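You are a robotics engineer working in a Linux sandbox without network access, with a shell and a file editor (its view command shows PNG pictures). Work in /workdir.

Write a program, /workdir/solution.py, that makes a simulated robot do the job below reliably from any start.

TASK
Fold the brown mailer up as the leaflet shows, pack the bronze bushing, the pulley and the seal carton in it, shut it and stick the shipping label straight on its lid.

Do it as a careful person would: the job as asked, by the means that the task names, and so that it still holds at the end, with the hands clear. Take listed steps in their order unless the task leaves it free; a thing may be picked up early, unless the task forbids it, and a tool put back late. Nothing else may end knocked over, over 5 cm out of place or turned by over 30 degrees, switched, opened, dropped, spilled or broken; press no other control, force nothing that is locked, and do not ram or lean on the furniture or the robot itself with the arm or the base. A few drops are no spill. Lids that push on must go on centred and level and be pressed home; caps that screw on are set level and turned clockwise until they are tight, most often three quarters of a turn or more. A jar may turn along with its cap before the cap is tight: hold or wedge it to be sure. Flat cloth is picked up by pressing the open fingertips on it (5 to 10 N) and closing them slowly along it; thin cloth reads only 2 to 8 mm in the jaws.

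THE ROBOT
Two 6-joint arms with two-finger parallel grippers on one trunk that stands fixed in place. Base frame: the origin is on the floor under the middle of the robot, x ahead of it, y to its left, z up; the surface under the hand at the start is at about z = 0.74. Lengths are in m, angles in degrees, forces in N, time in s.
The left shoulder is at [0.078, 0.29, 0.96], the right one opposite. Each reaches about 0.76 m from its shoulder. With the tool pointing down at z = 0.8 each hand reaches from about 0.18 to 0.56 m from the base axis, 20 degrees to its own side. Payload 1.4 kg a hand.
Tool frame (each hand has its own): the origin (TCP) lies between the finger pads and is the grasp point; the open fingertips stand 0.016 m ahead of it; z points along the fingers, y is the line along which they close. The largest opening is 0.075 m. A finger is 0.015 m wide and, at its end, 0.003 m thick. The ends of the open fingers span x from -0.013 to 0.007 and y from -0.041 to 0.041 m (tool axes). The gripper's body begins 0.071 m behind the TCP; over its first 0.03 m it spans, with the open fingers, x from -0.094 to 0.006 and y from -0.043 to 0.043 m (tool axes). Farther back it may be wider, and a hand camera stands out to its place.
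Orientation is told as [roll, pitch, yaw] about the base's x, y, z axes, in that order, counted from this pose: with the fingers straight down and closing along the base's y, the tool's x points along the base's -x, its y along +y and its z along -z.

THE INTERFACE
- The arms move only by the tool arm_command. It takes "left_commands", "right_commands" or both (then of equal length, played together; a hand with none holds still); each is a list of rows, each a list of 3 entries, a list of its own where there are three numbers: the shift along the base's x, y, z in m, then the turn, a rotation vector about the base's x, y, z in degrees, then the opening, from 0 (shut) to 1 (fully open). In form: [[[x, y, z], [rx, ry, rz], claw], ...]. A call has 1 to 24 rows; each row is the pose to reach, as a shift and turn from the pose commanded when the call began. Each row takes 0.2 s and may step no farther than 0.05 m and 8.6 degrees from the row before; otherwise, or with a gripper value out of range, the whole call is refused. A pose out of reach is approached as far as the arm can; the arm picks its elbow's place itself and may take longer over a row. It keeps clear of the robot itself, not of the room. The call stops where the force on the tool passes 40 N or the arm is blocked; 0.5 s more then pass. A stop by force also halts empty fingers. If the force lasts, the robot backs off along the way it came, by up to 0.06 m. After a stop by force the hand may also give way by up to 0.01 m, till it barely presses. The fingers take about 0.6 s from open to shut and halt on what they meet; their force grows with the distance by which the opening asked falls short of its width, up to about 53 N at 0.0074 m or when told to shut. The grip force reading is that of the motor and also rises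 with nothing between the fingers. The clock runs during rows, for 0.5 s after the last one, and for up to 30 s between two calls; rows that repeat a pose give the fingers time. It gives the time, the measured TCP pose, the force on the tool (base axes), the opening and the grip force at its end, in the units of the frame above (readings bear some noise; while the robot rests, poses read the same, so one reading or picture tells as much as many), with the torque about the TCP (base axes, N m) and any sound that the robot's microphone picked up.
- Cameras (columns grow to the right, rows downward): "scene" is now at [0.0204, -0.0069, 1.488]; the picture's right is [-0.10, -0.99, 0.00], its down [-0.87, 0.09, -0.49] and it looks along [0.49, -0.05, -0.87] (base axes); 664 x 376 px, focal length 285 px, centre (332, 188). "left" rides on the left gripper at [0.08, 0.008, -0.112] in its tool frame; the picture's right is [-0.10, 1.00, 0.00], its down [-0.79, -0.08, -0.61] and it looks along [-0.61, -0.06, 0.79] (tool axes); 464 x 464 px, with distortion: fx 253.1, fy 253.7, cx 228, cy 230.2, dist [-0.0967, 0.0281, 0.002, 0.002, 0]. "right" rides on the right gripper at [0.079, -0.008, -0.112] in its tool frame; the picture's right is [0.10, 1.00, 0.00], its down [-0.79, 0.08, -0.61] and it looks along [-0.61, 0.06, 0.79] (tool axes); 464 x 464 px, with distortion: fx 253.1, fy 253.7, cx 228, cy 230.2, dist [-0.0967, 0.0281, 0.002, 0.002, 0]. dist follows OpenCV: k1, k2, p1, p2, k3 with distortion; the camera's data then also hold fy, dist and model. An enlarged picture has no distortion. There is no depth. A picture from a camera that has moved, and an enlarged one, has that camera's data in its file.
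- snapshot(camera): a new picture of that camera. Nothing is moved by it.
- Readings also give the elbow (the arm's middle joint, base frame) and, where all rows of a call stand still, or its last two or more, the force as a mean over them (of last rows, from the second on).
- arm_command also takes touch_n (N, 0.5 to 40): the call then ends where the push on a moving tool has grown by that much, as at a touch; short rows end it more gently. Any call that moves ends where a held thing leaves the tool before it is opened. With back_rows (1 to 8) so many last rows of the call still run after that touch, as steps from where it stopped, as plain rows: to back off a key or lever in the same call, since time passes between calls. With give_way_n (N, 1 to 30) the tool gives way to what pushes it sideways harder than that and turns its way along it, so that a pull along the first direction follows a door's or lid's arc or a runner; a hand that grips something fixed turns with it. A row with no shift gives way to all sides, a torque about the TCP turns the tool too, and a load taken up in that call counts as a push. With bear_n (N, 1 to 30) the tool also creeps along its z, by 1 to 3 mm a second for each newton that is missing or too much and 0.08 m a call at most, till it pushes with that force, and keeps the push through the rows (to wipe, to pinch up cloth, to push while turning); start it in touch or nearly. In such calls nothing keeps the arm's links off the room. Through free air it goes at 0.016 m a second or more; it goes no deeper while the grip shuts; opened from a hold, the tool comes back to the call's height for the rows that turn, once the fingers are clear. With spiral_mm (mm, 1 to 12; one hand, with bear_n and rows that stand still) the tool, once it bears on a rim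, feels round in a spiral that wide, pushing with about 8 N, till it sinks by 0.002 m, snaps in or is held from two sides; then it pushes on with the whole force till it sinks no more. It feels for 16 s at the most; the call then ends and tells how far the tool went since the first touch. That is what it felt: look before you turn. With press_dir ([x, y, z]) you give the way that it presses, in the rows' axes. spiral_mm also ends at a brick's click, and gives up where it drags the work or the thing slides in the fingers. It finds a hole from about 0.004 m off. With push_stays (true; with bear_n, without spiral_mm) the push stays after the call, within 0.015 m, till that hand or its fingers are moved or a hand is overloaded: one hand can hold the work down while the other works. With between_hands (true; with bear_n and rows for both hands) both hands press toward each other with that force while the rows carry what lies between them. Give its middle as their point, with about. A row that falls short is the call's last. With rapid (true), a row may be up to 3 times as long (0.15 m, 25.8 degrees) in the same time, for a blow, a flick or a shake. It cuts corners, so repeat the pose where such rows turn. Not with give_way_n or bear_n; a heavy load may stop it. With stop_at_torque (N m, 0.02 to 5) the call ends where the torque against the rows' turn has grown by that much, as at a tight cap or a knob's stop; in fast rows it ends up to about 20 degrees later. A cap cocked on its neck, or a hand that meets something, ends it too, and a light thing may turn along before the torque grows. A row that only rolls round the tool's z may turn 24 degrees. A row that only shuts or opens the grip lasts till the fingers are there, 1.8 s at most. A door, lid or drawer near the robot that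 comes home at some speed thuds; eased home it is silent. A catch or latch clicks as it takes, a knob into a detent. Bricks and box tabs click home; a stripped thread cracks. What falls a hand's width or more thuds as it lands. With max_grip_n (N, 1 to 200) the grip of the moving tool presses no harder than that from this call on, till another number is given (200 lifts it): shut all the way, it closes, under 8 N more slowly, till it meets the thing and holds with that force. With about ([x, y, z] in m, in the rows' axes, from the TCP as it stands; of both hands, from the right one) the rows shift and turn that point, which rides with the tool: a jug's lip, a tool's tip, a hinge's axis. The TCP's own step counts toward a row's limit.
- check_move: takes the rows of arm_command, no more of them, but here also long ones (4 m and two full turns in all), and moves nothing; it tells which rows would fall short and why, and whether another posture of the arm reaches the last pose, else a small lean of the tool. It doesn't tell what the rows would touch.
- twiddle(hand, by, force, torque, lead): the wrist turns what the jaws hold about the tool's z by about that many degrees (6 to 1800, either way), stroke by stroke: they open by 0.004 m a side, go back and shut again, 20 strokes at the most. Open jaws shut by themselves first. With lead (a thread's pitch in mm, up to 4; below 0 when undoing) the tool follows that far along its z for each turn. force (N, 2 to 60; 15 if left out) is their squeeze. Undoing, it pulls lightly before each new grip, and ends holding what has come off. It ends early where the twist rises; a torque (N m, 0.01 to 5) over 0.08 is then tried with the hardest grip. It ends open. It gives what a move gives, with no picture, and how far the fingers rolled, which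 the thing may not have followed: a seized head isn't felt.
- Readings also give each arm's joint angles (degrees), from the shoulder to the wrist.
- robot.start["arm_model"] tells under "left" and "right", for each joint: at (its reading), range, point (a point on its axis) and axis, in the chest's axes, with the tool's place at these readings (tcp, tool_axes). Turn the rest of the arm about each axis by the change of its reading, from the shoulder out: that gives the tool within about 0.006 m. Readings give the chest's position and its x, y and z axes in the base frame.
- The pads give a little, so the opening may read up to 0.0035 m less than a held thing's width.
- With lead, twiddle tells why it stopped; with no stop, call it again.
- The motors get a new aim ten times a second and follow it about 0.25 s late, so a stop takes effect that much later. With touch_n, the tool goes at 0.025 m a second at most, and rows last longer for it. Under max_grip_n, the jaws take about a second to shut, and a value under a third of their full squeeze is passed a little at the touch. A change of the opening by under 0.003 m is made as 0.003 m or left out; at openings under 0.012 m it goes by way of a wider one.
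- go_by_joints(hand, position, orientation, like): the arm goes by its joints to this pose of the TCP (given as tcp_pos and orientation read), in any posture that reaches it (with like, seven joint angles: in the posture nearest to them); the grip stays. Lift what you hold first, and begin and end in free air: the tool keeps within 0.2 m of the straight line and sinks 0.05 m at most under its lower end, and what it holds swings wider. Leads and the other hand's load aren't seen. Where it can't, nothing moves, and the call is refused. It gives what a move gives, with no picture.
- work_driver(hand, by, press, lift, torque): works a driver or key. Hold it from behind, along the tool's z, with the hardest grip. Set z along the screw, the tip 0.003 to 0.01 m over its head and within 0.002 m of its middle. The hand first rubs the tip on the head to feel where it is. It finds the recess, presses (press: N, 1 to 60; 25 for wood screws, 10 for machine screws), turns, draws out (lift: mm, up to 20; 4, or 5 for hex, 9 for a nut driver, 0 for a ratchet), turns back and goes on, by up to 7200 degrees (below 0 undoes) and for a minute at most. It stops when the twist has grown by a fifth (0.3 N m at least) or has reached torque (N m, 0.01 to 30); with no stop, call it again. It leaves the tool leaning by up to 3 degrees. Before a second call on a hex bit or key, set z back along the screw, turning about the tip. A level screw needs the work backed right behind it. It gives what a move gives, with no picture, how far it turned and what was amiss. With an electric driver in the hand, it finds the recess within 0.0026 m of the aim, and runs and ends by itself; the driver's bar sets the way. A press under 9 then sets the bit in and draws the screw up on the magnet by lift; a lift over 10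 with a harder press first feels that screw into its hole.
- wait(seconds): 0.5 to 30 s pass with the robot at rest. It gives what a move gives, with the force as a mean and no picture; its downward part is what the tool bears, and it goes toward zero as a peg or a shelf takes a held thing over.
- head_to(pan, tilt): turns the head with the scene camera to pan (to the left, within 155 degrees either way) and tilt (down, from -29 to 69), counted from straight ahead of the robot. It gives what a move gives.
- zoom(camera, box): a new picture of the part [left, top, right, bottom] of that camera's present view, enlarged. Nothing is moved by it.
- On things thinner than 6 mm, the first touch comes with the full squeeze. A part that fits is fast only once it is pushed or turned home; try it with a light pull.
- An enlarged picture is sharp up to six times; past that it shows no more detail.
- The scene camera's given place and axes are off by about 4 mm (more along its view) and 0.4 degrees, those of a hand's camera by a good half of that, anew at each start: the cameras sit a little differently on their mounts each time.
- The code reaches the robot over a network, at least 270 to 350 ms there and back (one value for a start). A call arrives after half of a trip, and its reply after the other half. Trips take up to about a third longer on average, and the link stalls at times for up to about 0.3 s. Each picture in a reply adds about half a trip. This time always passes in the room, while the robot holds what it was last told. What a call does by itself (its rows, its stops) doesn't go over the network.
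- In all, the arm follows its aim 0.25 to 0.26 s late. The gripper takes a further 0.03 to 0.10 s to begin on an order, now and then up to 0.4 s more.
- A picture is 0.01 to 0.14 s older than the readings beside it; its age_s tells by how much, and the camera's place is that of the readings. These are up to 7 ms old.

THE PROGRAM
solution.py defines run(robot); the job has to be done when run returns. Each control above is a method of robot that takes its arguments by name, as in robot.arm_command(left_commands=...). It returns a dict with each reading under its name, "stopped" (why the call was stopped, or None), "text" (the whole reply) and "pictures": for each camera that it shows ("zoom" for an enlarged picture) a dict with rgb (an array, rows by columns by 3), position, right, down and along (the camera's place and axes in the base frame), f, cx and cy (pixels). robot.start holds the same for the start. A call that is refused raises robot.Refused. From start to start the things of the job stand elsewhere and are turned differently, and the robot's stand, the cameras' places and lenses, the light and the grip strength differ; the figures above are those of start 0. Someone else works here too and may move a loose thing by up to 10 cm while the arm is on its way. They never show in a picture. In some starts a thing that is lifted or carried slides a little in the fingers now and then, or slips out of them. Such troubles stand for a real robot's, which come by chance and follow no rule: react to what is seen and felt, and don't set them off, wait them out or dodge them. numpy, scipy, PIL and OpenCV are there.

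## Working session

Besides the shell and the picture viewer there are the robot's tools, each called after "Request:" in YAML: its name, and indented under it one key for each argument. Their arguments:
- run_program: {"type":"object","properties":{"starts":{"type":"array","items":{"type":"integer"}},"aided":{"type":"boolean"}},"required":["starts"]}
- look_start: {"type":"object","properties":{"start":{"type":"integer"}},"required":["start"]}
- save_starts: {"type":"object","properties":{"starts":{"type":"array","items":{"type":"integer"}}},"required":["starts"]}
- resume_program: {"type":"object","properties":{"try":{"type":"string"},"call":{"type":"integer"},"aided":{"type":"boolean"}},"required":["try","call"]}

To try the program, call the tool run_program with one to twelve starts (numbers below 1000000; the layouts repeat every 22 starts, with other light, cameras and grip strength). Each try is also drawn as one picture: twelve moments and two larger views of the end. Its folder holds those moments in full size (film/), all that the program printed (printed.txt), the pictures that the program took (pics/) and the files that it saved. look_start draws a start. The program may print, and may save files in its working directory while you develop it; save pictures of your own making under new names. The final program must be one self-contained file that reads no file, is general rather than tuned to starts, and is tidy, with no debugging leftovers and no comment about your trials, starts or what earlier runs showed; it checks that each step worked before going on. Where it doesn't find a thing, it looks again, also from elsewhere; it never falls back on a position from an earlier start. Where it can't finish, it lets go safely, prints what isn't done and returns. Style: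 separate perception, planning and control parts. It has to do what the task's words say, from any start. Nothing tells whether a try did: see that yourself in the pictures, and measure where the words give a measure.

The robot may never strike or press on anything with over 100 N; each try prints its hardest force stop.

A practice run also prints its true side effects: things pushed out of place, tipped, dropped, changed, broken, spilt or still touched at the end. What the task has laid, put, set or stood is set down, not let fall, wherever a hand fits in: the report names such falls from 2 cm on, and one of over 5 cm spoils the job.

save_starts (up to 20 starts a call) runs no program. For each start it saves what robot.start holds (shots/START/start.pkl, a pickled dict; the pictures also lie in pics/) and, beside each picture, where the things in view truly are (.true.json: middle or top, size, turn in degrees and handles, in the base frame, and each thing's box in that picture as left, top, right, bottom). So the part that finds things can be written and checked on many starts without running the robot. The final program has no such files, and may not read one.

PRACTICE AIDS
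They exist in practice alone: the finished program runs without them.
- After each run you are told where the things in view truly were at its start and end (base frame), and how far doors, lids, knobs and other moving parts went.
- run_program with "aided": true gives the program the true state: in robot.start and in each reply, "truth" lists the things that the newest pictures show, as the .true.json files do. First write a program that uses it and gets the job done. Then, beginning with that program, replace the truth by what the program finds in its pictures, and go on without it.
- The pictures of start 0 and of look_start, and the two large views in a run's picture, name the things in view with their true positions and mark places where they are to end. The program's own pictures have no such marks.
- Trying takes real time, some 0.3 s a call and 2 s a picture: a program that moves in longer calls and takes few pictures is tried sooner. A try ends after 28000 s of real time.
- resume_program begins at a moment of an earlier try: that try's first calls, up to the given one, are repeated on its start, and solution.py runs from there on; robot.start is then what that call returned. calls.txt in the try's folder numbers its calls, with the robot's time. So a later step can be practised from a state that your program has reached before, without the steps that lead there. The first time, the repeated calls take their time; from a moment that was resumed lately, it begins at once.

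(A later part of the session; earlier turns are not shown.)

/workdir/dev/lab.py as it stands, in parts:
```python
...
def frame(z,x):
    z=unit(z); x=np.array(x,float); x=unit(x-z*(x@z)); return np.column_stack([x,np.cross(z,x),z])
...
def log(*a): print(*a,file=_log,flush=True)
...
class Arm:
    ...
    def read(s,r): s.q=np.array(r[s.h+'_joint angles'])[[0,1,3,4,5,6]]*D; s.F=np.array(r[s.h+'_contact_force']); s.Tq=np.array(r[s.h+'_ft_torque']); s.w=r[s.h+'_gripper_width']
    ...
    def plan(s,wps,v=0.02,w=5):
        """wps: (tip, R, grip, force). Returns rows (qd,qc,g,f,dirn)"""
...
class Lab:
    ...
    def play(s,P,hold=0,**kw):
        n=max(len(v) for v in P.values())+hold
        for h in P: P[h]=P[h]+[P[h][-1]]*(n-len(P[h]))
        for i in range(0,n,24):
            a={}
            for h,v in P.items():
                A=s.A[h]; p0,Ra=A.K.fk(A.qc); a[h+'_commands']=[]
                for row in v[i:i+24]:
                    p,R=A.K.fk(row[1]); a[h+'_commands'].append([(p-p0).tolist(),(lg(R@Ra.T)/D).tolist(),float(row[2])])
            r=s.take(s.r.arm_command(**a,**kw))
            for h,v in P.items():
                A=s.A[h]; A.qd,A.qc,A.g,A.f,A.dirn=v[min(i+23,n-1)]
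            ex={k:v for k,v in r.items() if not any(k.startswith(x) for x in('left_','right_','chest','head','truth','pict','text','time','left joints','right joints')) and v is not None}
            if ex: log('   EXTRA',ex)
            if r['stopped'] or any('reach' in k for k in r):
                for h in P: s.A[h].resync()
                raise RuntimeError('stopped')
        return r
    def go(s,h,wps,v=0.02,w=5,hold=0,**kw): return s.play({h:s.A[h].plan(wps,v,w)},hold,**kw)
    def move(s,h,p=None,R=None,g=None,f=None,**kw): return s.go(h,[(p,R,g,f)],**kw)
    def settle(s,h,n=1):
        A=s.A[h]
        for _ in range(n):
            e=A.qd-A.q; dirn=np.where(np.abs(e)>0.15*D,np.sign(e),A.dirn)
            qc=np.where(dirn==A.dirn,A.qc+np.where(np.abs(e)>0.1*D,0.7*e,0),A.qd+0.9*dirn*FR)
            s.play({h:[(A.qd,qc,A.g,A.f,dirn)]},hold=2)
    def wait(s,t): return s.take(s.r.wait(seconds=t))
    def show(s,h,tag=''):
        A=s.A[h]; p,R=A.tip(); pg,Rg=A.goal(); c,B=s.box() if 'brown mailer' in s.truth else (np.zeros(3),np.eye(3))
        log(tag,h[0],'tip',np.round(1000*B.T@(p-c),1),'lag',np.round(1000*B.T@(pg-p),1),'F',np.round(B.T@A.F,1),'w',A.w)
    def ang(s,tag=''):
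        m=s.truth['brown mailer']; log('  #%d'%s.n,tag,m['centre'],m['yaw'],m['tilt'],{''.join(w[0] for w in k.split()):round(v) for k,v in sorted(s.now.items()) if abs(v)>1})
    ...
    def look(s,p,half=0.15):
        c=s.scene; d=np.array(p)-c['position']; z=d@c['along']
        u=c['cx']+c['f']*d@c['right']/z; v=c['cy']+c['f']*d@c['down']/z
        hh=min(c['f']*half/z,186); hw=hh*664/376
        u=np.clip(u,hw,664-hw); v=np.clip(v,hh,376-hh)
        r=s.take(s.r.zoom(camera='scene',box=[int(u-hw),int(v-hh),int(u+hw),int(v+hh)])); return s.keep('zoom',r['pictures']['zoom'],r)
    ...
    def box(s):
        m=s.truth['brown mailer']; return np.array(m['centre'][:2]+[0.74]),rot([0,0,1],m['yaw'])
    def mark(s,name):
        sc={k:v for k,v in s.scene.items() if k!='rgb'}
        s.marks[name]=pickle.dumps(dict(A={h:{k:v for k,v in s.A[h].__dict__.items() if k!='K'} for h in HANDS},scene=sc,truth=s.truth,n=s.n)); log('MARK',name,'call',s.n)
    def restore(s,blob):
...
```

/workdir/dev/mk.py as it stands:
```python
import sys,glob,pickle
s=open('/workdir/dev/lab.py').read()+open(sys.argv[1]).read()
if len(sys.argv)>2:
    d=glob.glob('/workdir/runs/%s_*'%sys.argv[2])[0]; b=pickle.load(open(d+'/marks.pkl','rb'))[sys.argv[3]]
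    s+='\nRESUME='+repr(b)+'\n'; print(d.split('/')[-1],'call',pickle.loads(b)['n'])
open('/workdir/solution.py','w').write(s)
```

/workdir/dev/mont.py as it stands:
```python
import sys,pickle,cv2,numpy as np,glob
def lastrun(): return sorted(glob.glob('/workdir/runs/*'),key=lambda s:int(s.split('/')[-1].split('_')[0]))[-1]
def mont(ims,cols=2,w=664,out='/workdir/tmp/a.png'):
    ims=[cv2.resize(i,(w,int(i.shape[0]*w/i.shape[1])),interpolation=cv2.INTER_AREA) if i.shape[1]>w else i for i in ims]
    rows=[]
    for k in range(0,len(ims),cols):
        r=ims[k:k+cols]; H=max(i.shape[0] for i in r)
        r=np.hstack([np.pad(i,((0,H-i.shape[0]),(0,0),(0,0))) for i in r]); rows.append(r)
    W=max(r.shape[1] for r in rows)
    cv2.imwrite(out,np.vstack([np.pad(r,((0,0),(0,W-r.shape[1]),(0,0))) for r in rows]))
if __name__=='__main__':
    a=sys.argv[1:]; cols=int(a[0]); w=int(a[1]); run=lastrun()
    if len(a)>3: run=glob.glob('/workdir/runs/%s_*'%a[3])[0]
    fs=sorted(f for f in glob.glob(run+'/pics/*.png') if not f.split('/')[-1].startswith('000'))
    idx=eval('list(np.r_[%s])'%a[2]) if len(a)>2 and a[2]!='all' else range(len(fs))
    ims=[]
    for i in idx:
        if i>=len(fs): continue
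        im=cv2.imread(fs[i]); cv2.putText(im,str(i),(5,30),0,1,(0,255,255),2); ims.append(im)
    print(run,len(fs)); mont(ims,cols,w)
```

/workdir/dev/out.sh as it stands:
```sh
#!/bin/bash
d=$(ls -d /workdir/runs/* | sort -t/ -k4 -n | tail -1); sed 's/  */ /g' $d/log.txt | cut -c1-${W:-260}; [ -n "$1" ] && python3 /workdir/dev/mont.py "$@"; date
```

Request:
run_program:
  starts: [8]
  aided: true

```text
start 8: the program ran to its end; ended at 26 s after 15 calls; force stops 0; side effects: mp box is still touched; picture: runs/015_start8/film.png
truly, at the start (base frame, m): brown mailer middle [0.4, 0.042, 0.741], turned -87.0 degrees; bronze bushing middle [0.482, 0.263, 0.749], turned 91.0 degrees; brown mailer inside top [0.404, 0.042, 0.743], turned -87.0 degrees; pulley middle [0.33, 0.369, 0.748], turned -67.0 degrees; seal carton middle [0.436, 0.342, 0.748], turned 1.0 degrees; shipping label middle [0.414, -0.281, 0.815], turned -88.0 degrees; brown mailer left inner wall middle [0.388, 0.235, 0.741], turned to -0.0 degrees (shut 90.0, open 0.0); brown mailer left wall top middle [0.39, 0.201, 0.741], turned to -0.0 degrees (shut 90.0, open 0.0); brown mailer left front ear middle [0.312, 0.149, 0.741], turned to -0.0 degrees (shut 90.0, open 0.0); brown mailer left outer wall middle [0.392, 0.166, 0.741], turned to -0.0 degrees (shut 90.0, open 0.0); brown mailer right front ear middle [0.325, -0.076, 0.741], turned to -0.0 degrees (shut 90.0, open 0.0); brown mailer front wall middle [0.317, 0.037, 0.741], turned to 0.0 degrees (shut 90.0, open 0.0); brown mailer right outer wall middle [0.407, -0.083, 0.741], turned to -0.0 degrees (shut 90.0, open 0.0); brown mailer left back ear middle [0.475, 0.159, 0.741], turned to 0.0 degrees (shut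 90.0, open 0.0); brown mailer right wall top middle [0.409, -0.118, 0.741], turned to -0.0 degrees (shut 90.0, open 0.0); brown mailer right inner wall middle [0.411, -0.152, 0.741], turned to -0.0 degrees (shut 90.0, open 0.0)
truly, at the end (base frame, m): brown mailer middle [0.398, 0.042, 0.741], turned -87.0 degrees; bronze bushing middle [0.482, 0.263, 0.749], turned 91.0 degrees; brown mailer inside top [0.402, 0.043, 0.743], turned -87.0 degrees; pulley middle [0.33, 0.369, 0.748], turned -67.0 degrees; seal carton middle [0.436, 0.342, 0.748], turned 1.0 degrees; shipping label middle [0.414, -0.281, 0.815], turned -88.0 degrees; brown mailer front wall middle [0.316, 0.038, 0.742], turned to 0.0 degrees (shut 90.0, open 0.0); brown mailer right front ear middle [0.323, -0.075, 0.742], turned to 0.0 degrees (shut 90.0, open 0.0); brown mailer right outer wall middle [0.405, -0.082, 0.742], turned to 0.2 degrees (shut 90.0, open 0.0); brown mailer right wall top middle [0.407, -0.117, 0.742], turned to -0.0 degrees (shut 90.0, open 0.0); brown mailer left front ear middle [0.311, 0.15, 0.742], turned to 0.0 degrees (shut 90.0, open 0.0); brown mailer back wall middle [0.481, 0.047, 0.742], turned to -0.0 degrees (shut 90.0, open 0.0); brown mailer right back ear middle [0.486, -0.065, 0.742], turned to 0.0 degrees (shut 90.0, open 0.0); brown mailer right inner wall middle [0.409, -0.151, 0.742], turned to -0.0 degrees (shut 90.0, open 0.0); brown mailer left outer wall middle [0.391, 0.167, 0.742], turned to 0.1 degrees (shut 90.0, open 0.0); brown mailer left wall top middle [0.389, 0.202, 0.742], turned to -0.0 degrees (shut 90.0, open 0.0)
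truly, parts that move: brown mailer left inner wall turns from 90 (shut) to 0 (open) degrees: -0 at the start, -0 to -0 on the way, -0 at the end; brown mailer left wall top turns from 90 (shut) to 0 (open) degrees: -0 at the start, -0 to -0 on the way, -0 at the end; brown mailer left front ear turns from 90 (shut) to 0 (open) degrees: -0 at the start, -0 to -0 on the way, 0 at the end; brown mailer left outer wall turns from 90 (shut) to 0 (open) degrees: -0 at the start, -0 to 0.1 on the way, 0.1 at the end; brown mailer right front ear turns from 90 (shut) to 0 (open) degrees: -0 at the start, -0 to -0 on the way, 0 at the end; brown mailer front wall turns from 90 (shut) to 0 (open) degrees: 0 at the start, 0 to 5.7 on the way, 0 at the end; brown mailer right outer wall turns from 90 (shut) to 0 (open) degrees: -0 at the start, -0 to 0.2 on the way, 0.2 at the end; brown mailer left back ear turns from 90 (shut) to 0 (open) degrees: 0 at the start, 0 to 0 on the way, 0 at the end
```

```bash
cd /workdir && dev/out.sh 4 330 all
```

```text
 r tip [ 42.2 -83.6 7.9] lag [-2.2 1.1 0.8] F [ 4.2 -2.3 1.6] w 0.075
 r tip [ 40.6 -84.8 1.8] lag [-0.6 2.4 -1.1] F [-0.8 1.5 16. ] w 0.075
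 #6 [0.4, 0.042, 0.741] -87.0 0 {}
MARK a call 6
 r tip [ 40.8 -82.5 2.1] lag [-0.7 2. -1.4] F [-0.4 0.6 15.8] w 0.0681
 #8 [0.398, 0.042, 0.741] -87.0 0 {}
5.8
5 r tip [ 42.8 -80.7 4.4] lag [-2.7 1.3 0.6] F [ 0.9 -5. 16.6] w 0.0681
 #10 [0.398, 0.042, 0.741] -87.0 0 {'fw': 6}
12 r tip [ 41.5 -75.8 8. ] lag [-1.4 -4. 1.1] F [ 1. -0.2 13.1] w 0.0506
 #12 [0.398, 0.042, 0.742] -87.0 0 {}
20 r tip [ 41.1 -72.2 10.7] lag [-1. -5.3 3. ] F [ 3.2 -3. 14.9] w 0.0462
 #14 [0.398, 0.042, 0.741] -87.0 0 {}
Traceback (most recent call last):
 File "solution.py", line 137, in run
 try: exp(L)
 ~~~^^^
 File "solution.py", line 157, in exp
 L.move(h,*at(-47.5,2,a,w),f=[0,0,-15],v=0.004,w=3,hold=2); L.show(h,a); hz(); L.ang()
 ~~~~~~^^^^^^^^^^^^^^^^^^^^^^^^^^^^^^^^^^^^^^^^^^^^^^^^^^^
 File "solution.py", line 96, in move
 def move(s,h,p=None,R=None,g=None,f=None,**kw): return s.go(h,[(p,R,g,f)],**kw)
 ~~~~^^^^^^^^^^^^^^^^^^^^
 File "solution.py", line 95, in go
 def go(s,h,wps,v=0.02,w=5,hold=0,**kw): return s.play({h:s.A[h].plan(wps,v,w)},hold,**kw)
 ~~~~~~~~~~~^^^^^^^^^
 File "solution.py", line 59, in plan
 if e>1e-3: raise ValueError(f'{s.h} cannot reach {pp} {np.round(q/D)} {e}')
 ^^^^^^^^^^^^^^^^^^^^^^^^^^^^^^^^^^^^^^^^^^^^^^^^^^^^^^^^^^^^^^^^
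ValueError: right cannot reach [ 0.3252 -0.002 0.759 ] [ 44. 76. 37. 87. 71. -53.] 0.0202695184877526

/workdir/runs/015_start8 7
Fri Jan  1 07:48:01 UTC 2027
```

View /workdir/tmp/a.png

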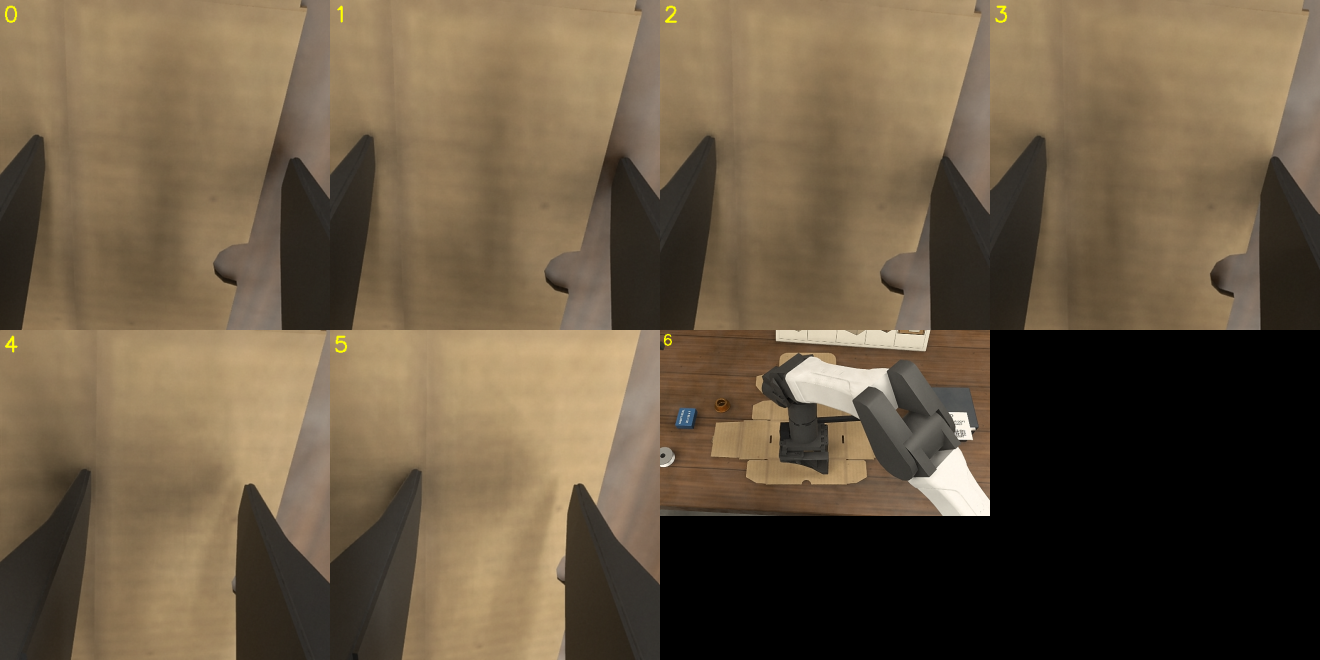

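```bash
cd /workdir && cat > dev/e6.py <<'E'
def exp(L):
    L.A['left'].off=np.array([1.43,-2.34,3.33,-4.03,0.98,-1.51])*D; L.A['right'].off=np.array([0.17,-0.3,0.73,-0.77,1.03,-2.03])*D
    L.play({'left':L.A['left'].plan([(np.array([0.3,0.3,0.98]),None,0,None)],v=0.04)})
    def lift(h,X,Y,w0,grip,press,angs,tag):
        c,B=L.box(); W=lambda x,y,z:c+B@[x/1e3,y/1e3,z/1e3]; V=lambda *v:B@np.array(v,float)
        s=np.sign(X)
        Rr=lambda a:frame(V(s*np.sin(a*D),0,-np.cos(a*D)),V(0,-1,0))
        def at(X,Z,a,w):
            R=Rr(a); y=R[:,1]*np.sign(R[:,1]@V(s,0,0)); return W(X,Y,Z)+y*w/2,R
        hz=lambda:L.hz(h,[0,0,0.016],85)
        L.move(h,*at(X,60,-3,w0),g=w0/0.075,hold=1,v=0.04)
        L.move(h,*at(X,10,-3,w0),hold=2); L.settle(h)
        L.go(h,[(*at(X,0,-3,w0),None,None),(*at(X,2,-3,w0),None,[0,0,-press])],v=0.004,hold=2); L.show(h,tag)
        L.move(h,g=0.4,f=[0,0,-press],hold=6,max_grip_n=grip); L.show(h); hz(); L.ang(); log(L.last[h+'_gripper_force'])
        w=L.A[h].w; X2=X+s*(w0-w)*500
        for a in angs:
            L.move(h,*at(X2,2,a,w),f=[0,0,-press],v=0.008,w=5,hold=0); L.show(h,a); L.ang()
        hz()
        L.move(h,g=1,f=[0,0,-press],hold=2); L.ang('open')
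        L.move(h,at(X2,2,a,w)[0]+[0,0,0.08],hold=1); L.look(W(X,Y,20),0.07); L.ang('free')
        for t in (1,3,10): L.wait(t); L.ang(t)
    lift('right',83,-76,0.064,15,22,(8,16,30,45,55),'ear')
    L.mark('a')
    lift('right',159,28,0.075,15,22,(8,16,30,45),'inner')
    L.mark('b')
E
python3 dev/mk.py dev/e6.py
```

```text
(no output)
```

Request:
run_program:
  starts: [8]
  aided: true

```text
start 8: the program ran to its end; ended at 23 s after 11 calls; force stops 0; side effects: mp box right front ear is still touched; picture: runs/016_start8/film.png
truly, at the start (base frame, m): brown mailer middle [0.4, 0.042, 0.741], turned -87.0 degrees; bronze bushing middle [0.482, 0.263, 0.749], turned 91.0 degrees; brown mailer inside top [0.404, 0.042, 0.743], turned -87.0 degrees; pulley middle [0.33, 0.369, 0.748], turned -67.0 degrees; seal carton middle [0.436, 0.342, 0.748], turned 1.0 degrees; shipping label middle [0.414, -0.281, 0.815], turned -88.0 degrees; brown mailer left inner wall middle [0.388, 0.235, 0.741], turned to -0.0 degrees (shut 90.0, open 0.0); brown mailer left wall top middle [0.39, 0.201, 0.741], turned to -0.0 degrees (shut 90.0, open 0.0); brown mailer left front ear middle [0.312, 0.149, 0.741], turned to -0.0 degrees (shut 90.0, open 0.0); brown mailer left outer wall middle [0.392, 0.166, 0.741], turned to -0.0 degrees (shut 90.0, open 0.0); brown mailer right front ear middle [0.325, -0.076, 0.741], turned to -0.0 degrees (shut 90.0, open 0.0); brown mailer front wall middle [0.317, 0.037, 0.741], turned to 0.0 degrees (shut 90.0, open 0.0); brown mailer right outer wall middle [0.407, -0.083, 0.741], turned to -0.0 degrees (shut 90.0, open 0.0); brown mailer left back ear middle [0.475, 0.159, 0.741], turned to 0.0 degrees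 (shut 90.0, open 0.0); brown mailer right wall top middle [0.409, -0.118, 0.741], turned to -0.0 degrees (shut 90.0, open 0.0); brown mailer right inner wall middle [0.411, -0.152, 0.741], turned to -0.0 degrees (shut 90.0, open 0.0)
truly, at the end (base frame, m): brown mailer middle [0.4, 0.039, 0.742], turned -86.0 degrees; bronze bushing middle [0.482, 0.263, 0.749], turned 91.0 degrees; brown mailer inside top [0.404, 0.04, 0.743], turned -86.0 degrees; pulley middle [0.33, 0.369, 0.748], turned -67.0 degrees; seal carton middle [0.436, 0.342, 0.748], turned 1.0 degrees; shipping label middle [0.414, -0.281, 0.815], turned -88.0 degrees; brown mailer right front ear middle [0.325, -0.074, 0.754], turned to 33.9 degrees (shut 90.0, open 0.0); brown mailer right outer wall middle [0.408, -0.085, 0.742], turned to 0.1 degrees (shut 90.0, open 0.0); brown mailer right wall top middle [0.41, -0.12, 0.742], turned to 0.0 degrees (shut 90.0, open 0.0); brown mailer front wall middle [0.317, 0.034, 0.742], turned to -0.0 degrees (shut 90.0, open 0.0); brown mailer right inner wall middle [0.412, -0.154, 0.742], turned to 0.0 degrees (shut 90.0, open 0.0); brown mailer right back ear middle [0.488, -0.068, 0.742], turned to 0.0 degrees (shut 90.0, open 0.0); brown mailer back wall middle [0.483, 0.045, 0.742], turned to -0.0 degrees (shut 90.0, open 0.0); brown mailer left front ear middle [0.311, 0.147, 0.742], turned to 0.0 degrees (shut 90.0, open 0.0); brown mailer left outer wall middle [0.392, 0.164, 0.742], turned to -0.0 degrees (shut 90.0, open 0.0); brown mailer right lid wing middle [0.57, -0.055, 0.742], turned to 0.0 degrees (shut 90.0, open 0.0)
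truly, parts that move: brown mailer left inner wall turns from 90 (shut) to 0 (open) degrees: -0 at the start, -0 to -0 on the way, -0 at the end; brown mailer left wall top turns from 90 (shut) to 0 (open) degrees: -0 at the start, -0 to -0 on the way, -0 at the end; brown mailer left front ear turns from 90 (shut) to 0 (open) degrees: -0 at the start, -0 to -0 on the way, 0 at the end; brown mailer left outer wall turns from 90 (shut) to 0 (open) degrees: -0 at the start, -0 to -0 on the way, -0 at the end; brown mailer right front ear turns from 90 (shut) to 0 (open) degrees: -0 at the start, -0 to 33.9 on the way, 33.9 at the end; brown mailer front wall turns from 90 (shut) to 0 (open) degrees: 0 at the start, 0 to 0 on the way, -0 at the end; brown mailer right outer wall turns from 90 (shut) to 0 (open) degrees: -0 at the start, -0 to 0.1 on the way, 0.1 at the end; brown mailer left back ear turns from 90 (shut) to 0 (open) degrees: 0 at the start, 0 to 0 on the way, 0 at the end
```

```bash
cd /workdir && dev/out.sh 3 440 all
```

```text
ear r tip [118.4 -77.9 -1. ] lag [-3.4 1.9 1.4] F [-0.3 -1.7 20.5] w 0.0639
 r tip [111.3 -79. -0.6] lag [-1.6 2.3 0.9] F [ 0.5 -0.1 22.1] w 0.0524
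 #7 [0.399, 0.038, 0.742] -86.0 0 {}
10.6
8 r tip [108.4 -79.9 4.3] lag [1.1 3.2 1.4] F [ 4.6 0.2 23.9] w 0.052
 #8 [0.399, 0.038, 0.742] -86.0 0 {'rfe': 11}
16 r tip [107.1 -79.7 7.9] lag [1.6 3. 1.3] F [ 3.7 -2. 22.4] w 0.0515
 #9 [0.399, 0.038, 0.742] -86.0 0 {'rfe': 20}
30 r tip [106.7 -81.4 13.6] lag [0.5 3.7 1.5] F [ 3.7 -3.2 23.2] w 0.0428
 #10 [0.4, 0.039, 0.742] -86.0 0 {'rfe': 34}
Traceback (most recent call last):
 File "solution.py", line 137, in run
 try: exp(L)
 ~~~^^^
 File "solution.py", line 162, in exp
 lift('right',83,-76,0.064,15,22,(8,16,30,45,55),'ear')
 ~~~~^^^^^^^^^^^^^^^^^^^^^^^^^^^^^^^^^^^^^^^^^^^^^^^^^^
 File "solution.py", line 157, in lift
 L.move(h,*at(X2,2,a,w),f=[0,0,-press],v=0.008,w=5,hold=0); L.show(h,a); L.ang()
 ~~~~~~^^^^^^^^^^^^^^^^^^^^^^^^^^^^^^^^^^^^^^^^^^^^^^^^^^^
 File "solution.py", line 96, in move
 def move(s,h,p=None,R=None,g=None,f=None,**kw): return s.go(h,[(p,R,g,f)],**kw)
 ~~~~^^^^^^^^^^^^^^^^^^^^
 File "solution.py", line 95, in go
 def go(s,h,wps,v=0.02,w=5,hold=0,**kw): return s.play({h:s.A[h].plan(wps,v,w)},hold,**kw)
 ~~~~~~~~~~~^^^^^^^^^
 File "solution.py", line 59, in plan
 if e>1e-3: raise ValueError(f'{s.h} cannot reach {pp} {np.round(q/D)} {e}')
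 ^^^^^^^^^^^^^^^^^^^^^^^^^^^^^^^^^^^^^^^^^^^^^^^^^^^^^^^^^^^^^^^^
ValueError: right cannot reach [ 0.3298 -0.0702 0.7592] [ 49. 71. 53. 87. 117. 54.] 0.007963709455548553

/workdir/runs/016_start8 2
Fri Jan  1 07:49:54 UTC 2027
```

View /workdir/tmp/a.png

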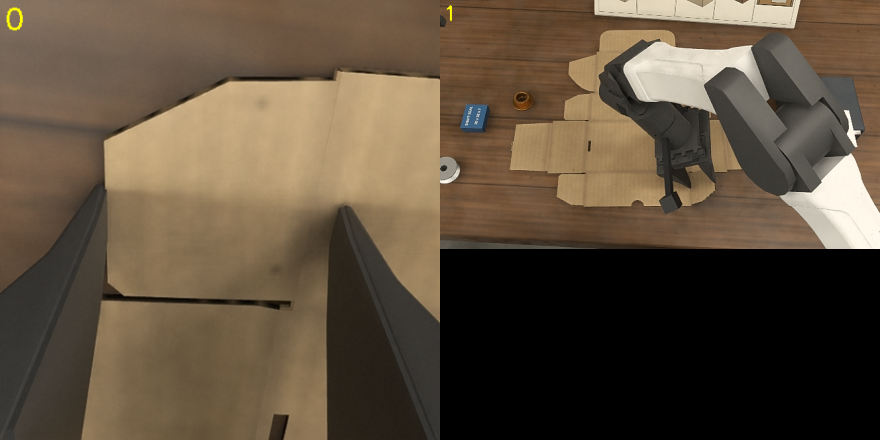

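```bash
cd /workdir && python3 - <<'E'
s=open('dev/lab.py').read()
s=s.replace("""                raise RuntimeError('stopped')
""","""                raise RuntimeError('stopped')
            s.mark(str(s.n),False)
""")
s=s.replace("def mark(s,name):","def mark(s,name,say=True):").replace("; log('MARK',name,'call',s.n)","\n        if say: log('MARK',name,'call',s.n)")
open('dev/lab.py','w').write(s)
s=open('dev/e6.py').read()
s=s.replace("(8,16,30,45,55)","(8,16,30,38)").replace("15,22","12,22")
open('dev/e6.py','w').write(s)
E
python3 dev/mk.py dev/e6.py
```

```text
(no output)
```

Request:
run_program:
  starts: [8]
  aided: true

```text
start 8: the program ran to its end; ended at 27 s after 14 calls; force stops 0; side effects: mp box front is still touched; mp box right front ear is still touched; picture: runs/017_start8/film.png
truly, at the start (base frame, m): brown mailer middle [0.4, 0.042, 0.741], turned -87.0 degrees; bronze bushing middle [0.482, 0.263, 0.749], turned 91.0 degrees; brown mailer inside top [0.404, 0.042, 0.743], turned -87.0 degrees; pulley middle [0.33, 0.369, 0.748], turned -67.0 degrees; seal carton middle [0.436, 0.342, 0.748], turned 1.0 degrees; shipping label middle [0.414, -0.281, 0.815], turned -88.0 degrees; brown mailer left inner wall middle [0.388, 0.235, 0.741], turned to -0.0 degrees (shut 90.0, open 0.0); brown mailer left wall top middle [0.39, 0.201, 0.741], turned to -0.0 degrees (shut 90.0, open 0.0); brown mailer left front ear middle [0.312, 0.149, 0.741], turned to -0.0 degrees (shut 90.0, open 0.0); brown mailer left outer wall middle [0.392, 0.166, 0.741], turned to -0.0 degrees (shut 90.0, open 0.0); brown mailer right front ear middle [0.325, -0.076, 0.741], turned to -0.0 degrees (shut 90.0, open 0.0); brown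 mailer front wall middle [0.317, 0.037, 0.741], turned to 0.0 degrees (shut 90.0, open 0.0); brown mailer right outer wall middle [0.407, -0.083, 0.741], turned to -0.0 degrees (shut 90.0, open 0.0); brown mailer left back ear middle [0.475, 0.159, 0.741], turned to 0.0 degrees (shut 90.0, open 0.0); brown mailer right wall top middle [0.409, -0.118, 0.741], turned to -0.0 degrees (shut 90.0, open 0.0); brown mailer right inner wall middle [0.411, -0.152, 0.741], turned to -0.0 degrees (shut 90.0, open 0.0)
truly, at the end (base frame, m): brown mailer middle [0.4, 0.041, 0.742], turned -87.0 degrees; bronze bushing middle [0.482, 0.263, 0.749], turned 91.0 degrees; brown mailer inside top [0.404, 0.041, 0.743], turned -87.0 degrees; pulley middle [0.33, 0.369, 0.748], turned -67.0 degrees; seal carton middle [0.436, 0.342, 0.748], turned 1.0 degrees; shipping label middle [0.414, -0.281, 0.815], turned -88.0 degrees; brown mailer right front ear middle [0.325, -0.076, 0.746], turned to 10.7 degrees (shut 90.0, open 0.0); brown mailer right outer wall middle [0.407, -0.084, 0.742], turned to 0.1 degrees (shut 90.0, open 0.0); brown mailer right wall top middle [0.409, -0.119, 0.742], turned to -0.0 degrees (shut 90.0, open 0.0); brown mailer front wall middle [0.317, 0.036, 0.742], turned to -0.0 degrees (shut 90.0, open 0.0); brown mailer right inner wall middle [0.411, -0.152, 0.742], turned to -0.0 degrees (shut 90.0, open 0.0); brown mailer right back ear middle [0.488, -0.066, 0.742], turned to 0.0 degrees (shut 90.0, open 0.0); brown mailer back wall middle [0.483, 0.046, 0.742], turned to -0.0 degrees (shut 90.0, open 0.0); brown mailer left front ear middle [0.312, 0.149, 0.742], turned to 0.0 degrees (shut 90.0, open 0.0); brown mailer right lid wing middle [0.57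, -0.054, 0.742], turned to 0.0 degrees (shut 90.0, open 0.0); label feeder middle [0.461, -0.28, 0.777], turned -88.0 degrees
truly, parts that move: brown mailer left inner wall turns from 90 (shut) to 0 (open) degrees: -0 at the start, -0 to -0 on the way, -0 at the end; brown mailer left wall top turns from 90 (shut) to 0 (open) degrees: -0 at the start, -0 to -0 on the way, -0 at the end; brown mailer left front ear turns from 90 (shut) to 0 (open) degrees: -0 at the start, -0 to -0 on the way, 0 at the end; brown mailer left outer wall turns from 90 (shut) to 0 (open) degrees: -0 at the start, -0 to -0 on the way, -0 at the end; brown mailer right front ear turns from 90 (shut) to 0 (open) degrees: -0 at the start, -0 to 40.1 on the way, 10.7 at the end; brown mailer front wall turns from 90 (shut) to 0 (open) degrees: 0 at the start, 0 to 0 on the way, -0 at the end; brown mailer right outer wall turns from 90 (shut) to 0 (open) degrees: -0 at the start, -0 to 0.1 on the way, 0.1 at the end; brown mailer left back ear turns from 90 (shut) to 0 (open) degrees: 0 at the start, 0 to 0 on the way, 0 at the end
```

```bash
cd /workdir && dev/out.sh 3 440 all
```

```text
ear r tip [117.8 -78. -0.7] lag [-2.9 2. 1. ] F [-0.2 -1.8 20.4] w 0.0639
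 r tip [111.6 -78.4 -0.9] lag [-1.9 1.7 1.2] F [-0.6 -1.6 21.4] w 0.0536
 #7 [0.399, 0.038, 0.742] -86.0 0 {}
7.5
8 r tip [108.3 -79.8 4.5] lag [1.1 3.1 1.3] F [ 4.6 -0.1 23.7] w 0.0529
 #8 [0.399, 0.038, 0.742] -86.0 0 {'rfe': 11}
16 r tip [106.7 -79.6 8.5] lag [2. 2.9 0.9] F [ 3.7 -1.9 22.6] w 0.0524
 #9 [0.399, 0.038, 0.742] -86.0 0 {'rfe': 20}
30 r tip [105.9 -81.3 13.8] lag [2.2 3.5 1.6] F [ 3.3 -2.6 23.4] w 0.0458
 #10 [0.4, 0.04, 0.742] -86.0 0 {'rfe': 33}
38 r tip [104.3 -81.6 16. ] lag [1.7 3.9 2.5] F [ 3.1 -3.2 22.8] w 0.0428
 #11 [0.4, 0.04, 0.742] -86.0 0 {'rfe': 40}
 #13 open [0.4, 0.041, 0.742] -87.0 0 {'rfe': 11}
Traceback (most recent call last):
 File "solution.py", line 139, in run
 try: exp(L)
 ~~~^^^
 File "solution.py", line 164, in exp
 lift('right',83,-76,0.064,12,22,(8,16,30,38),'ear')
 ~~~~^^^^^^^^^^^^^^^^^^^^^^^^^^^^^^^^^^^^^^^^^^^^^^^
 File "solution.py", line 162, in lift
 L.move(h,at(X2,2,a,w)[0]+[0,0,0.08],hold=1); L.look(W(X,Y,20),0.07); L.ang('free')
 ~~~~~~^^^^^^^^^^^^^^^^^^^^^^^^^^^^^^^^^^^^^
 File "solution.py", line 97, in move
 def move(s,h,p=None,R=None,g=None,f=None,**kw): return s.go(h,[(p,R,g,f)],**kw)
 ~~~~^^^^^^^^^^^^^^^^^^^^
 File "solution.py", line 96, in go
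 def go(s,h,wps,v=0.02,w=5,hold=0,**kw): return s.play({h:s.A[h].plan(wps,v,w)},hold,**kw)
 ~~~~~~~~~~~^^^^^^^^^
 File "solution.py", line 59, in plan
 if e>1e-3: raise ValueError(f'{s.h} cannot reach {pp} {np.round(q/D)} {e}')
 ^^^^^^^^^^^^^^^^^^^^^^^^^^^^^^^^^^^^^^^^^^^^^^^^^^^^^^^^^^^^^^^^
ValueError: right cannot reach [ 0.3298 -0.0711 0.7985] [ 48. 63. 57. 87. 116. 52.] 0.008238053100707332

/workdir/runs/017_start8 3
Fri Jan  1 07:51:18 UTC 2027
```

View /workdir/tmp/a.png

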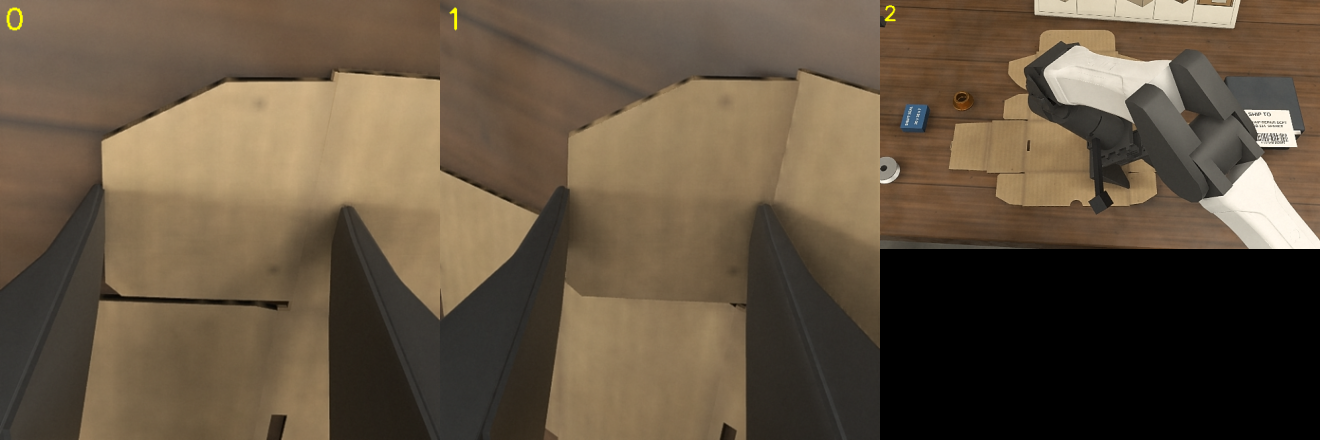

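```bash
cd /workdir && cat > dev/e7.py <<'E'
def exp(L):
    c,B=L.box(); W=lambda x,y,z:c+B@[x/1e3,y/1e3,z/1e3]; V=lambda *v:B@np.array(v,float)
    Rr=lambda a:frame(V(np.sin(a*D),0,-np.cos(a*D)),V(0,-1,0))
    h='right'
    L.move(h,W(115,-78,50),Rr(20)); L.move(h,W(150,-78,50),Rr(-40),g=0,hold=2); L.ang('free')
    L.move('left',W(30,-60,50),frame(V(0.8,0,-1),V(0,-1,0)),v=0.04,hold=1)
    L.go('left',[(W(30,-60,0),None,0,None),(W(30,-60,2),None,0,[0,0,-20])],v=0.008,hold=2); L.show('left')
    L.move(h,W(146,-78,2),hold=2); L.move(h,W(125,-78,2),v=0.005,hold=2); L.show(h); L.ang(); L.look(W(100,-70,20),0.07)
    P=lambda t,r=36,o=4:W(90+r*np.cos(t*D)+o*np.sin(t*D),-78,1.4+r*np.sin(t*D)-o*np.cos(t*D))
    lo=20
    for top in (60,90,120,150,175):
        L.go(h,[(P(t),Rr(-40+min(t,100)*0.3),0,None) for t in list(range(lo,top,10))+[top]],v=0.008,hold=2); L.show(h,top); L.ang('held')
        lo=max(10,top-90)
        L.go(h,[(P(t),Rr(-40+min(t,100)*0.3),0,None) for t in list(range(top,lo,-10))+[lo]],v=0.008,hold=2); L.show(h,lo); L.ang('back')
        L.wait(5); L.ang('5s')
    L.look(W(100,-70,20),0.07)
    for t in (10,30,30,30): L.wait(t); L.ang(t)
E
python3 dev/mk.py dev/e7.py 017 12
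```

```text
Traceback (most recent call last):
  File "/workdir/dev/mk.py", line 4, in <module>
    d=glob.glob('/workdir/runs/%s_*'%sys.argv[2])[0]; b=pickle.load(open(d+'/marks.pkl','rb'))[sys.argv[3]]
                                                        ~~~~~~~~~~~~~~~~~~~~~~~~~~~~~~~~~~~~~~^^^^^^^^^^^^^
KeyError: '12'
```

Request:
resume_program:
  try: "017_start8"
  call: 12
  aided: true

```text
start 8: the program crashed; ended at 26 s after 1 calls; force stops 0; side effects: mp box right front ear is still touched; picture: runs/018_start8/film.png
truly, at the start (base frame, m): brown mailer middle [0.4, 0.042, 0.741], turned -87.0 degrees; bronze bushing middle [0.482, 0.263, 0.749], turned 91.0 degrees; brown mailer inside top [0.404, 0.042, 0.743], turned -87.0 degrees; pulley middle [0.33, 0.369, 0.748], turned -67.0 degrees; seal carton middle [0.436, 0.342, 0.748], turned 1.0 degrees; shipping label middle [0.414, -0.281, 0.815], turned -88.0 degrees; brown mailer left inner wall middle [0.388, 0.235, 0.741], turned to -0.0 degrees (shut 90.0, open 0.0); brown mailer left wall top middle [0.39, 0.201, 0.741], turned to -0.0 degrees (shut 90.0, open 0.0); brown mailer left front ear middle [0.312, 0.149, 0.741], turned to -0.0 degrees (shut 90.0, open 0.0); brown mailer left outer wall middle [0.392, 0.166, 0.741], turned to -0.0 degrees (shut 90.0, open 0.0); brown mailer right front ear middle [0.325, -0.076, 0.741], turned to -0.0 degrees (shut 90.0, open 0.0); brown mailer front wall middle [0.317, 0.037, 0.741], turned to 0.0 degrees (shut 90.0, open 0.0); brown mailer right outer wall middle [0.407, -0.083, 0.741], turned to -0.0 degrees (shut 90.0, open 0.0); brown mailer left back ear middle [0.475, 0.159, 0.741], turned to 0.0 degrees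 (shut 90.0, open 0.0); brown mailer right wall top middle [0.409, -0.118, 0.741], turned to -0.0 degrees (shut 90.0, open 0.0); brown mailer right inner wall middle [0.411, -0.152, 0.741], turned to -0.0 degrees (shut 90.0, open 0.0)
truly, at the end (base frame, m): brown mailer middle [0.4, 0.04, 0.742], turned -86.0 degrees; bronze bushing middle [0.482, 0.263, 0.749], turned 91.0 degrees; brown mailer inside top [0.404, 0.041, 0.743], turned -86.0 degrees; pulley middle [0.33, 0.369, 0.748], turned -67.0 degrees; seal carton middle [0.436, 0.342, 0.748], turned 1.0 degrees; shipping label middle [0.414, -0.281, 0.815], turned -88.0 degrees; brown mailer right front ear middle [0.325, -0.072, 0.756], turned to 40.1 degrees (shut 90.0, open 0.0); brown mailer right outer wall middle [0.408, -0.084, 0.742], turned to 0.1 degrees (shut 90.0, open 0.0); brown mailer right wall top middle [0.41, -0.119, 0.742], turned to -0.0 degrees (shut 90.0, open 0.0); brown mailer front wall middle [0.317, 0.035, 0.742], turned to -0.0 degrees (shut 90.0, open 0.0); brown mailer right inner wall middle [0.412, -0.153, 0.742], turned to -0.0 degrees (shut 90.0, open 0.0); brown mailer right back ear middle [0.488, -0.067, 0.742], turned to 0.0 degrees (shut 90.0, open 0.0); brown mailer back wall middle [0.483, 0.046, 0.742], turned to -0.0 degrees (shut 90.0, open 0.0); brown mailer left front ear middle [0.312, 0.148, 0.742], turned to 0.0 degrees (shut 90.0, open 0.0); brown mailer left outer wall middle [0.392, 0.165, 0.742], turned to -0.0 degrees (shut 90.0, open 0.0); brown mailer right lid wing middle [0.57, -0.054, 0.742], turned to 0.0 degrees (shut 90.0, open 0.0)
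truly, parts that move: brown mailer left inner wall turns from 90 (shut) to 0 (open) degrees: -0 at the start, -0 to -0 on the way, -0 at the end; brown mailer left wall top turns from 90 (shut) to 0 (open) degrees: -0 at the start, -0 to -0 on the way, -0 at the end; brown mailer left front ear turns from 90 (shut) to 0 (open) degrees: -0 at the start, -0 to -0 on the way, 0 at the end; brown mailer left outer wall turns from 90 (shut) to 0 (open) degrees: -0 at the start, -0 to -0 on the way, -0 at the end; brown mailer right front ear turns from 90 (shut) to 0 (open) degrees: -0 at the start, -0 to 40.1 on the way, 40.1 at the end; brown mailer front wall turns from 90 (shut) to 0 (open) degrees: 0 at the start, 0 to 0 on the way, -0 at the end; brown mailer right outer wall turns from 90 (shut) to 0 (open) degrees: -0 at the start, -0 to 0.1 on the way, 0.1 at the end; brown mailer left back ear turns from 90 (shut) to 0 (open) degrees: 0 at the start, 0 to 0 on the way, 0 at the end
Traceback (most recent call last):
  File "solution.py", line 139, in run
    try: exp(L)
         ~~~^^^
  File "solution.py", line 145, in exp
    L.play({'left':L.A['left'].plan([(np.array([0.3,0.3,0.98]),None,0,None)],v=0.04)})
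    ~~~~~~^^^^^^^^^^^^^^^^^^^^^^^^^^^^^^^^^^^^^^^^^^^^^^^^^^^^^^^^^^^^^^^^^^^^^^^^^^^^
  File "solution.py", line 94, in play
    s.mark(str(s.n),False)
    ~~~~~~^^^^^^^^^^^^^^^^
  File "solution.py", line 128, in mark
    sc={k:v for k,v in s.scene.items() if k!='rgb'}
                       ^^^^^^^^^^^^^
AttributeError: 'NoneType' object has no attribute 'items'

During handling of the above exception, another exception occurred:

Traceback (most recent call last):
  File "solution.py", line 141, in run
    import traceback; log(traceback.format_exc()); L.look([0.42,0,0.78],0.22)
                                                   ~~~~~~^^^^^^^^^^^^^^^^^^^^
  File "solution.py", line 116, in look
    c=s.scene; d=np.array(p)-c['position']; z=d@c['along']
                             ~^^^^^^^^^^^^
TypeError: 'NoneType' object is not subscriptable
```

```bash
cd /workdir && dev/out.sh 3 440 all
```

```text
Traceback (most recent call last):
 File "solution.py", line 139, in run
 try: exp(L)
 ~~~^^^
 File "solution.py", line 145, in exp
 L.play({'left':L.A['left'].plan([(np.array([0.3,0.3,0.98]),None,0,None)],v=0.04)})
 ~~~~~~^^^^^^^^^^^^^^^^^^^^^^^^^^^^^^^^^^^^^^^^^^^^^^^^^^^^^^^^^^^^^^^^^^^^^^^^^^^^
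 File "solution.py", line 94, in play
 s.mark(str(s.n),False)
 ~~~~~~^^^^^^^^^^^^^^^^
 File "solution.py", line 128, in mark
 sc={k:v for k,v in s.scene.items() if k!='rgb'}
 ^^^^^^^^^^^^^
AttributeError: 'NoneType' object has no attribute 'items'

/workdir/runs/018_start8 1
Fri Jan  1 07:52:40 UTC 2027
```

```bash
cd /workdir && python3 dev/mk.py dev/e7.py 017 11
```

```text
017_start8 call 11
```

Request:
resume_program:
  try: "017_start8"
  call: 11
  aided: true

```text
start 8: the program ran to its end; ended at 206 s after 27 calls; force stops 0; side effects: mp box front is still touched; picture: runs/019_start8/film.png
truly, at the start (base frame, m): brown mailer middle [0.4, 0.042, 0.741], turned -87.0 degrees; bronze bushing middle [0.482, 0.263, 0.749], turned 91.0 degrees; brown mailer inside top [0.404, 0.042, 0.743], turned -87.0 degrees; pulley middle [0.33, 0.369, 0.748], turned -67.0 degrees; seal carton middle [0.436, 0.342, 0.748], turned 1.0 degrees; shipping label middle [0.414, -0.281, 0.815], turned -88.0 degrees; brown mailer left inner wall middle [0.388, 0.235, 0.741], turned to -0.0 degrees (shut 90.0, open 0.0); brown mailer left wall top middle [0.39, 0.201, 0.741], turned to -0.0 degrees (shut 90.0, open 0.0); brown mailer left front ear middle [0.312, 0.149, 0.741], turned to -0.0 degrees (shut 90.0, open 0.0); brown mailer left outer wall middle [0.392, 0.166, 0.741], turned to -0.0 degrees (shut 90.0, open 0.0); brown mailer right front ear middle [0.325, -0.076, 0.741], turned to -0.0 degrees (shut 90.0, open 0.0); brown mailer front wall middle [0.317, 0.037, 0.741], turned to 0.0 degrees (shut 90.0, open 0.0); brown mailer right outer wall middle [0.407, -0.083, 0.741], turned to -0.0 degrees (shut 90.0, open 0.0); brown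 mailer left back ear middle [0.475, 0.159, 0.741], turned to 0.0 degrees (shut 90.0, open 0.0); brown mailer right wall top middle [0.409, -0.118, 0.741], turned to -0.0 degrees (shut 90.0, open 0.0); brown mailer right inner wall middle [0.411, -0.152, 0.741], turned to -0.0 degrees (shut 90.0, open 0.0)
truly, at the end (base frame, m): brown mailer middle [0.4, 0.038, 0.742], turned -87.0 degrees; bronze bushing middle [0.482, 0.263, 0.749], turned 91.0 degrees; brown mailer inside top [0.404, 0.038, 0.743], turned -87.0 degrees; pulley middle [0.33, 0.369, 0.748], turned -67.0 degrees; seal carton middle [0.436, 0.342, 0.748], turned 1.0 degrees; shipping label middle [0.414, -0.281, 0.815], turned -88.0 degrees; brown mailer right front ear middle [0.324, -0.057, 0.764], turned to 90.3 degrees (shut 90.0, open 0.0); brown mailer front wall middle [0.318, 0.033, 0.741], turned to 0.0 degrees (shut 90.0, open 0.0); brown mailer right outer wall middle [0.408, -0.087, 0.742], turned to 0.0 degrees (shut 90.0, open 0.0); brown mailer right wall top middle [0.41, -0.122, 0.742], turned to -0.0 degrees (shut 90.0, open 0.0); brown mailer right inner wall middle [0.412, -0.156, 0.742], turned to -0.0 degrees (shut 90.0, open 0.0); brown mailer left front ear middle [0.312, 0.145, 0.742], turned to 0.0 degrees (shut 90.0, open 0.0); brown mailer back wall middle [0.483, 0.043, 0.742], turned to -0.0 degrees (shut 90.0, open 0.0); brown mailer left outer wall middle [0.393, 0.163, 0.742], turned to 0.0 degrees (shut 90.0, open 0.0); brown mailer right back ear middle [0.489, -0.07, 0.742], turned to 0.0 degrees (shut 90.0, open 0.0); brown mailer left wall top middle [0.391, 0.197, 0.742], turned to -0.0 degrees (shut 90.0, open 0.0)
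truly, parts that move: brown mailer left inner wall turns from 90 (shut) to 0 (open) degrees: -0 at the start, -0 to -0 on the way, -0 at the end; brown mailer left wall top turns from 90 (shut) to 0 (open) degrees: -0 at the start, -0 to -0 on the way, -0 at the end; brown mailer left front ear turns from 90 (shut) to 0 (open) degrees: -0 at the start, -0 to -0 on the way, 0 at the end; brown mailer left outer wall turns from 90 (shut) to 0 (open) degrees: -0 at the start, -0 to -0 on the way, 0 at the end; brown mailer right front ear turns from 90 (shut) to 0 (open) degrees: -0 at the start, -0 to 168.8 on the way, 90.3 at the end; brown mailer front wall turns from 90 (shut) to 0 (open) degrees: 0 at the start, 0 to 0 on the way, 0 at the end; brown mailer right outer wall turns from 90 (shut) to 0 (open) degrees: -0 at the start, -0 to 0.1 on the way, 0 at the end; brown mailer left back ear turns from 90 (shut) to 0 (open) degrees: 0 at the start, 0 to 0 on the way, 0 at the end
```

```bash
cd /workdir && dev/out.sh 3 440 all
```

```text
 #13 free [0.4, 0.041, 0.742] -87.0 0 {'rfe': 16}
 l tip [ 25. -63.6 3.2] lag [ 3. 3.7 -1.2] F [-0.7 1.1 20.5] w 0.0
 r tip [129.5 -84.8 -1. ] lag [-6.5 6.9 3. ] F [ 3.7 -3.1 4.4] w 0.0
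 #17 [0.4, 0.038, 0.742] -86.0 0 {'rfe': 16}
60 r tip [113.9 -83.9 27.2] lag [-4.5 6. 3.3] F [ 1.2 0.7 -1.7] w 0.0
 #19 held [0.4, 0.038, 0.742] -86.0 0 {'rfe': 58}
10 r tip [125.5 -82.8 1.3] lag [-1.3 4.9 2.4] F [ 0.3 -0.7 1.5] w 0.0
 #20 back [0.4, 0.038, 0.742] -86.0 0 {'rfe': 29}
 #21 5s [0.4, 0.038, 0.742] -86.0 0 {'rfe': 29}
90 r tip [ 94.9 -78.5 37.1] lag [-2.9 0.6 0.3] F [ 2.4 -2.2 0.5] w 0.0
 #22 held [0.4, 0.038, 0.742] -86.0 0 {'rfe': 86}
10 r tip [126.3 -81.3 1.5] lag [-2.2 3.5 2.2] F [-1. -1.1 1.6] w 0.0
 #23 back [0.4, 0.038, 0.742] -86.0 0 {'rfe': 44}
 #24 5s [0.4, 0.038, 0.742] -86.0 0 {'rfe': 44}
120 r tip [ 77. -76.5 34.9] lag [-3.5 -1.3 -0.3] F [ 2.5 -2.5 1.2] w 0.0
 #25 held [0.4, 0.038, 0.742] -86.0 0 {'rfe': 114}
30 r tip [122.9 -80.8 13.6] lag [-1.7 2.9 2.3] F [-0.2 1.2 0.7] w 0.0
 #26 back [0.4, 0.038, 0.742] -86.0 0 {'rfe': 59}
 #27 5s [0.4, 0.038, 0.742] -86.0 0 {'rfe': 59}
150 r tip [ 62.5 -76.4 24.5] lag [-3.7 -1.5 -1.6] F [ 2.5 -1.1 2.4] w 0.0
 #28 held [0.4, 0.038, 0.742] -86.0 0 {'rfe': 142}
60 r tip [112.6 -78.9 28.4] lag [-1.8 3. 2.2] F [-0.8 2.6 -0.6] w 0.0
 #29 back [0.4, 0.038, 0.742] -87.0 0 {'rfe': 75}
 #30 5s [0.4, 0.038, 0.742] -87.0 0 {'rfe': 75}
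175 r tip [ 55.3 -75.4 9.7] lag [-1.4 -1.5 -1.2] F [ 2.6 -1.9 2.9] w 0.0
 #31 held [0.4, 0.038, 0.742] -87.0 0 {'rfe': 169}
85 r tip [ 98.3 -79.8 33.6] lag [-1.9 3.6 3.3] F [-1.3 2.1 0. ] w 0.0
 #32 back [0.4, 0.038, 0.742] -87.0 0 {'rfe': 90}
 #33 5s [0.4, 0.038, 0.742] -87.0 0 {'rfe': 90}
 #35 10 [0.4, 0.038, 0.742] -87.0 0 {'rfe': 90}
 #36 30 [0.4, 0.038, 0.742] -87.0 0 {'rfe': 90}
 #37 30 [0.4, 0.038, 0.742] -87.0 0 {'rfe': 90}
 #38 30 [0.4, 0.038, 0.742] -87.0 0 {'rfe': 90}
/workdir/runs/019_start8 2
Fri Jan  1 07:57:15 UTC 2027
```

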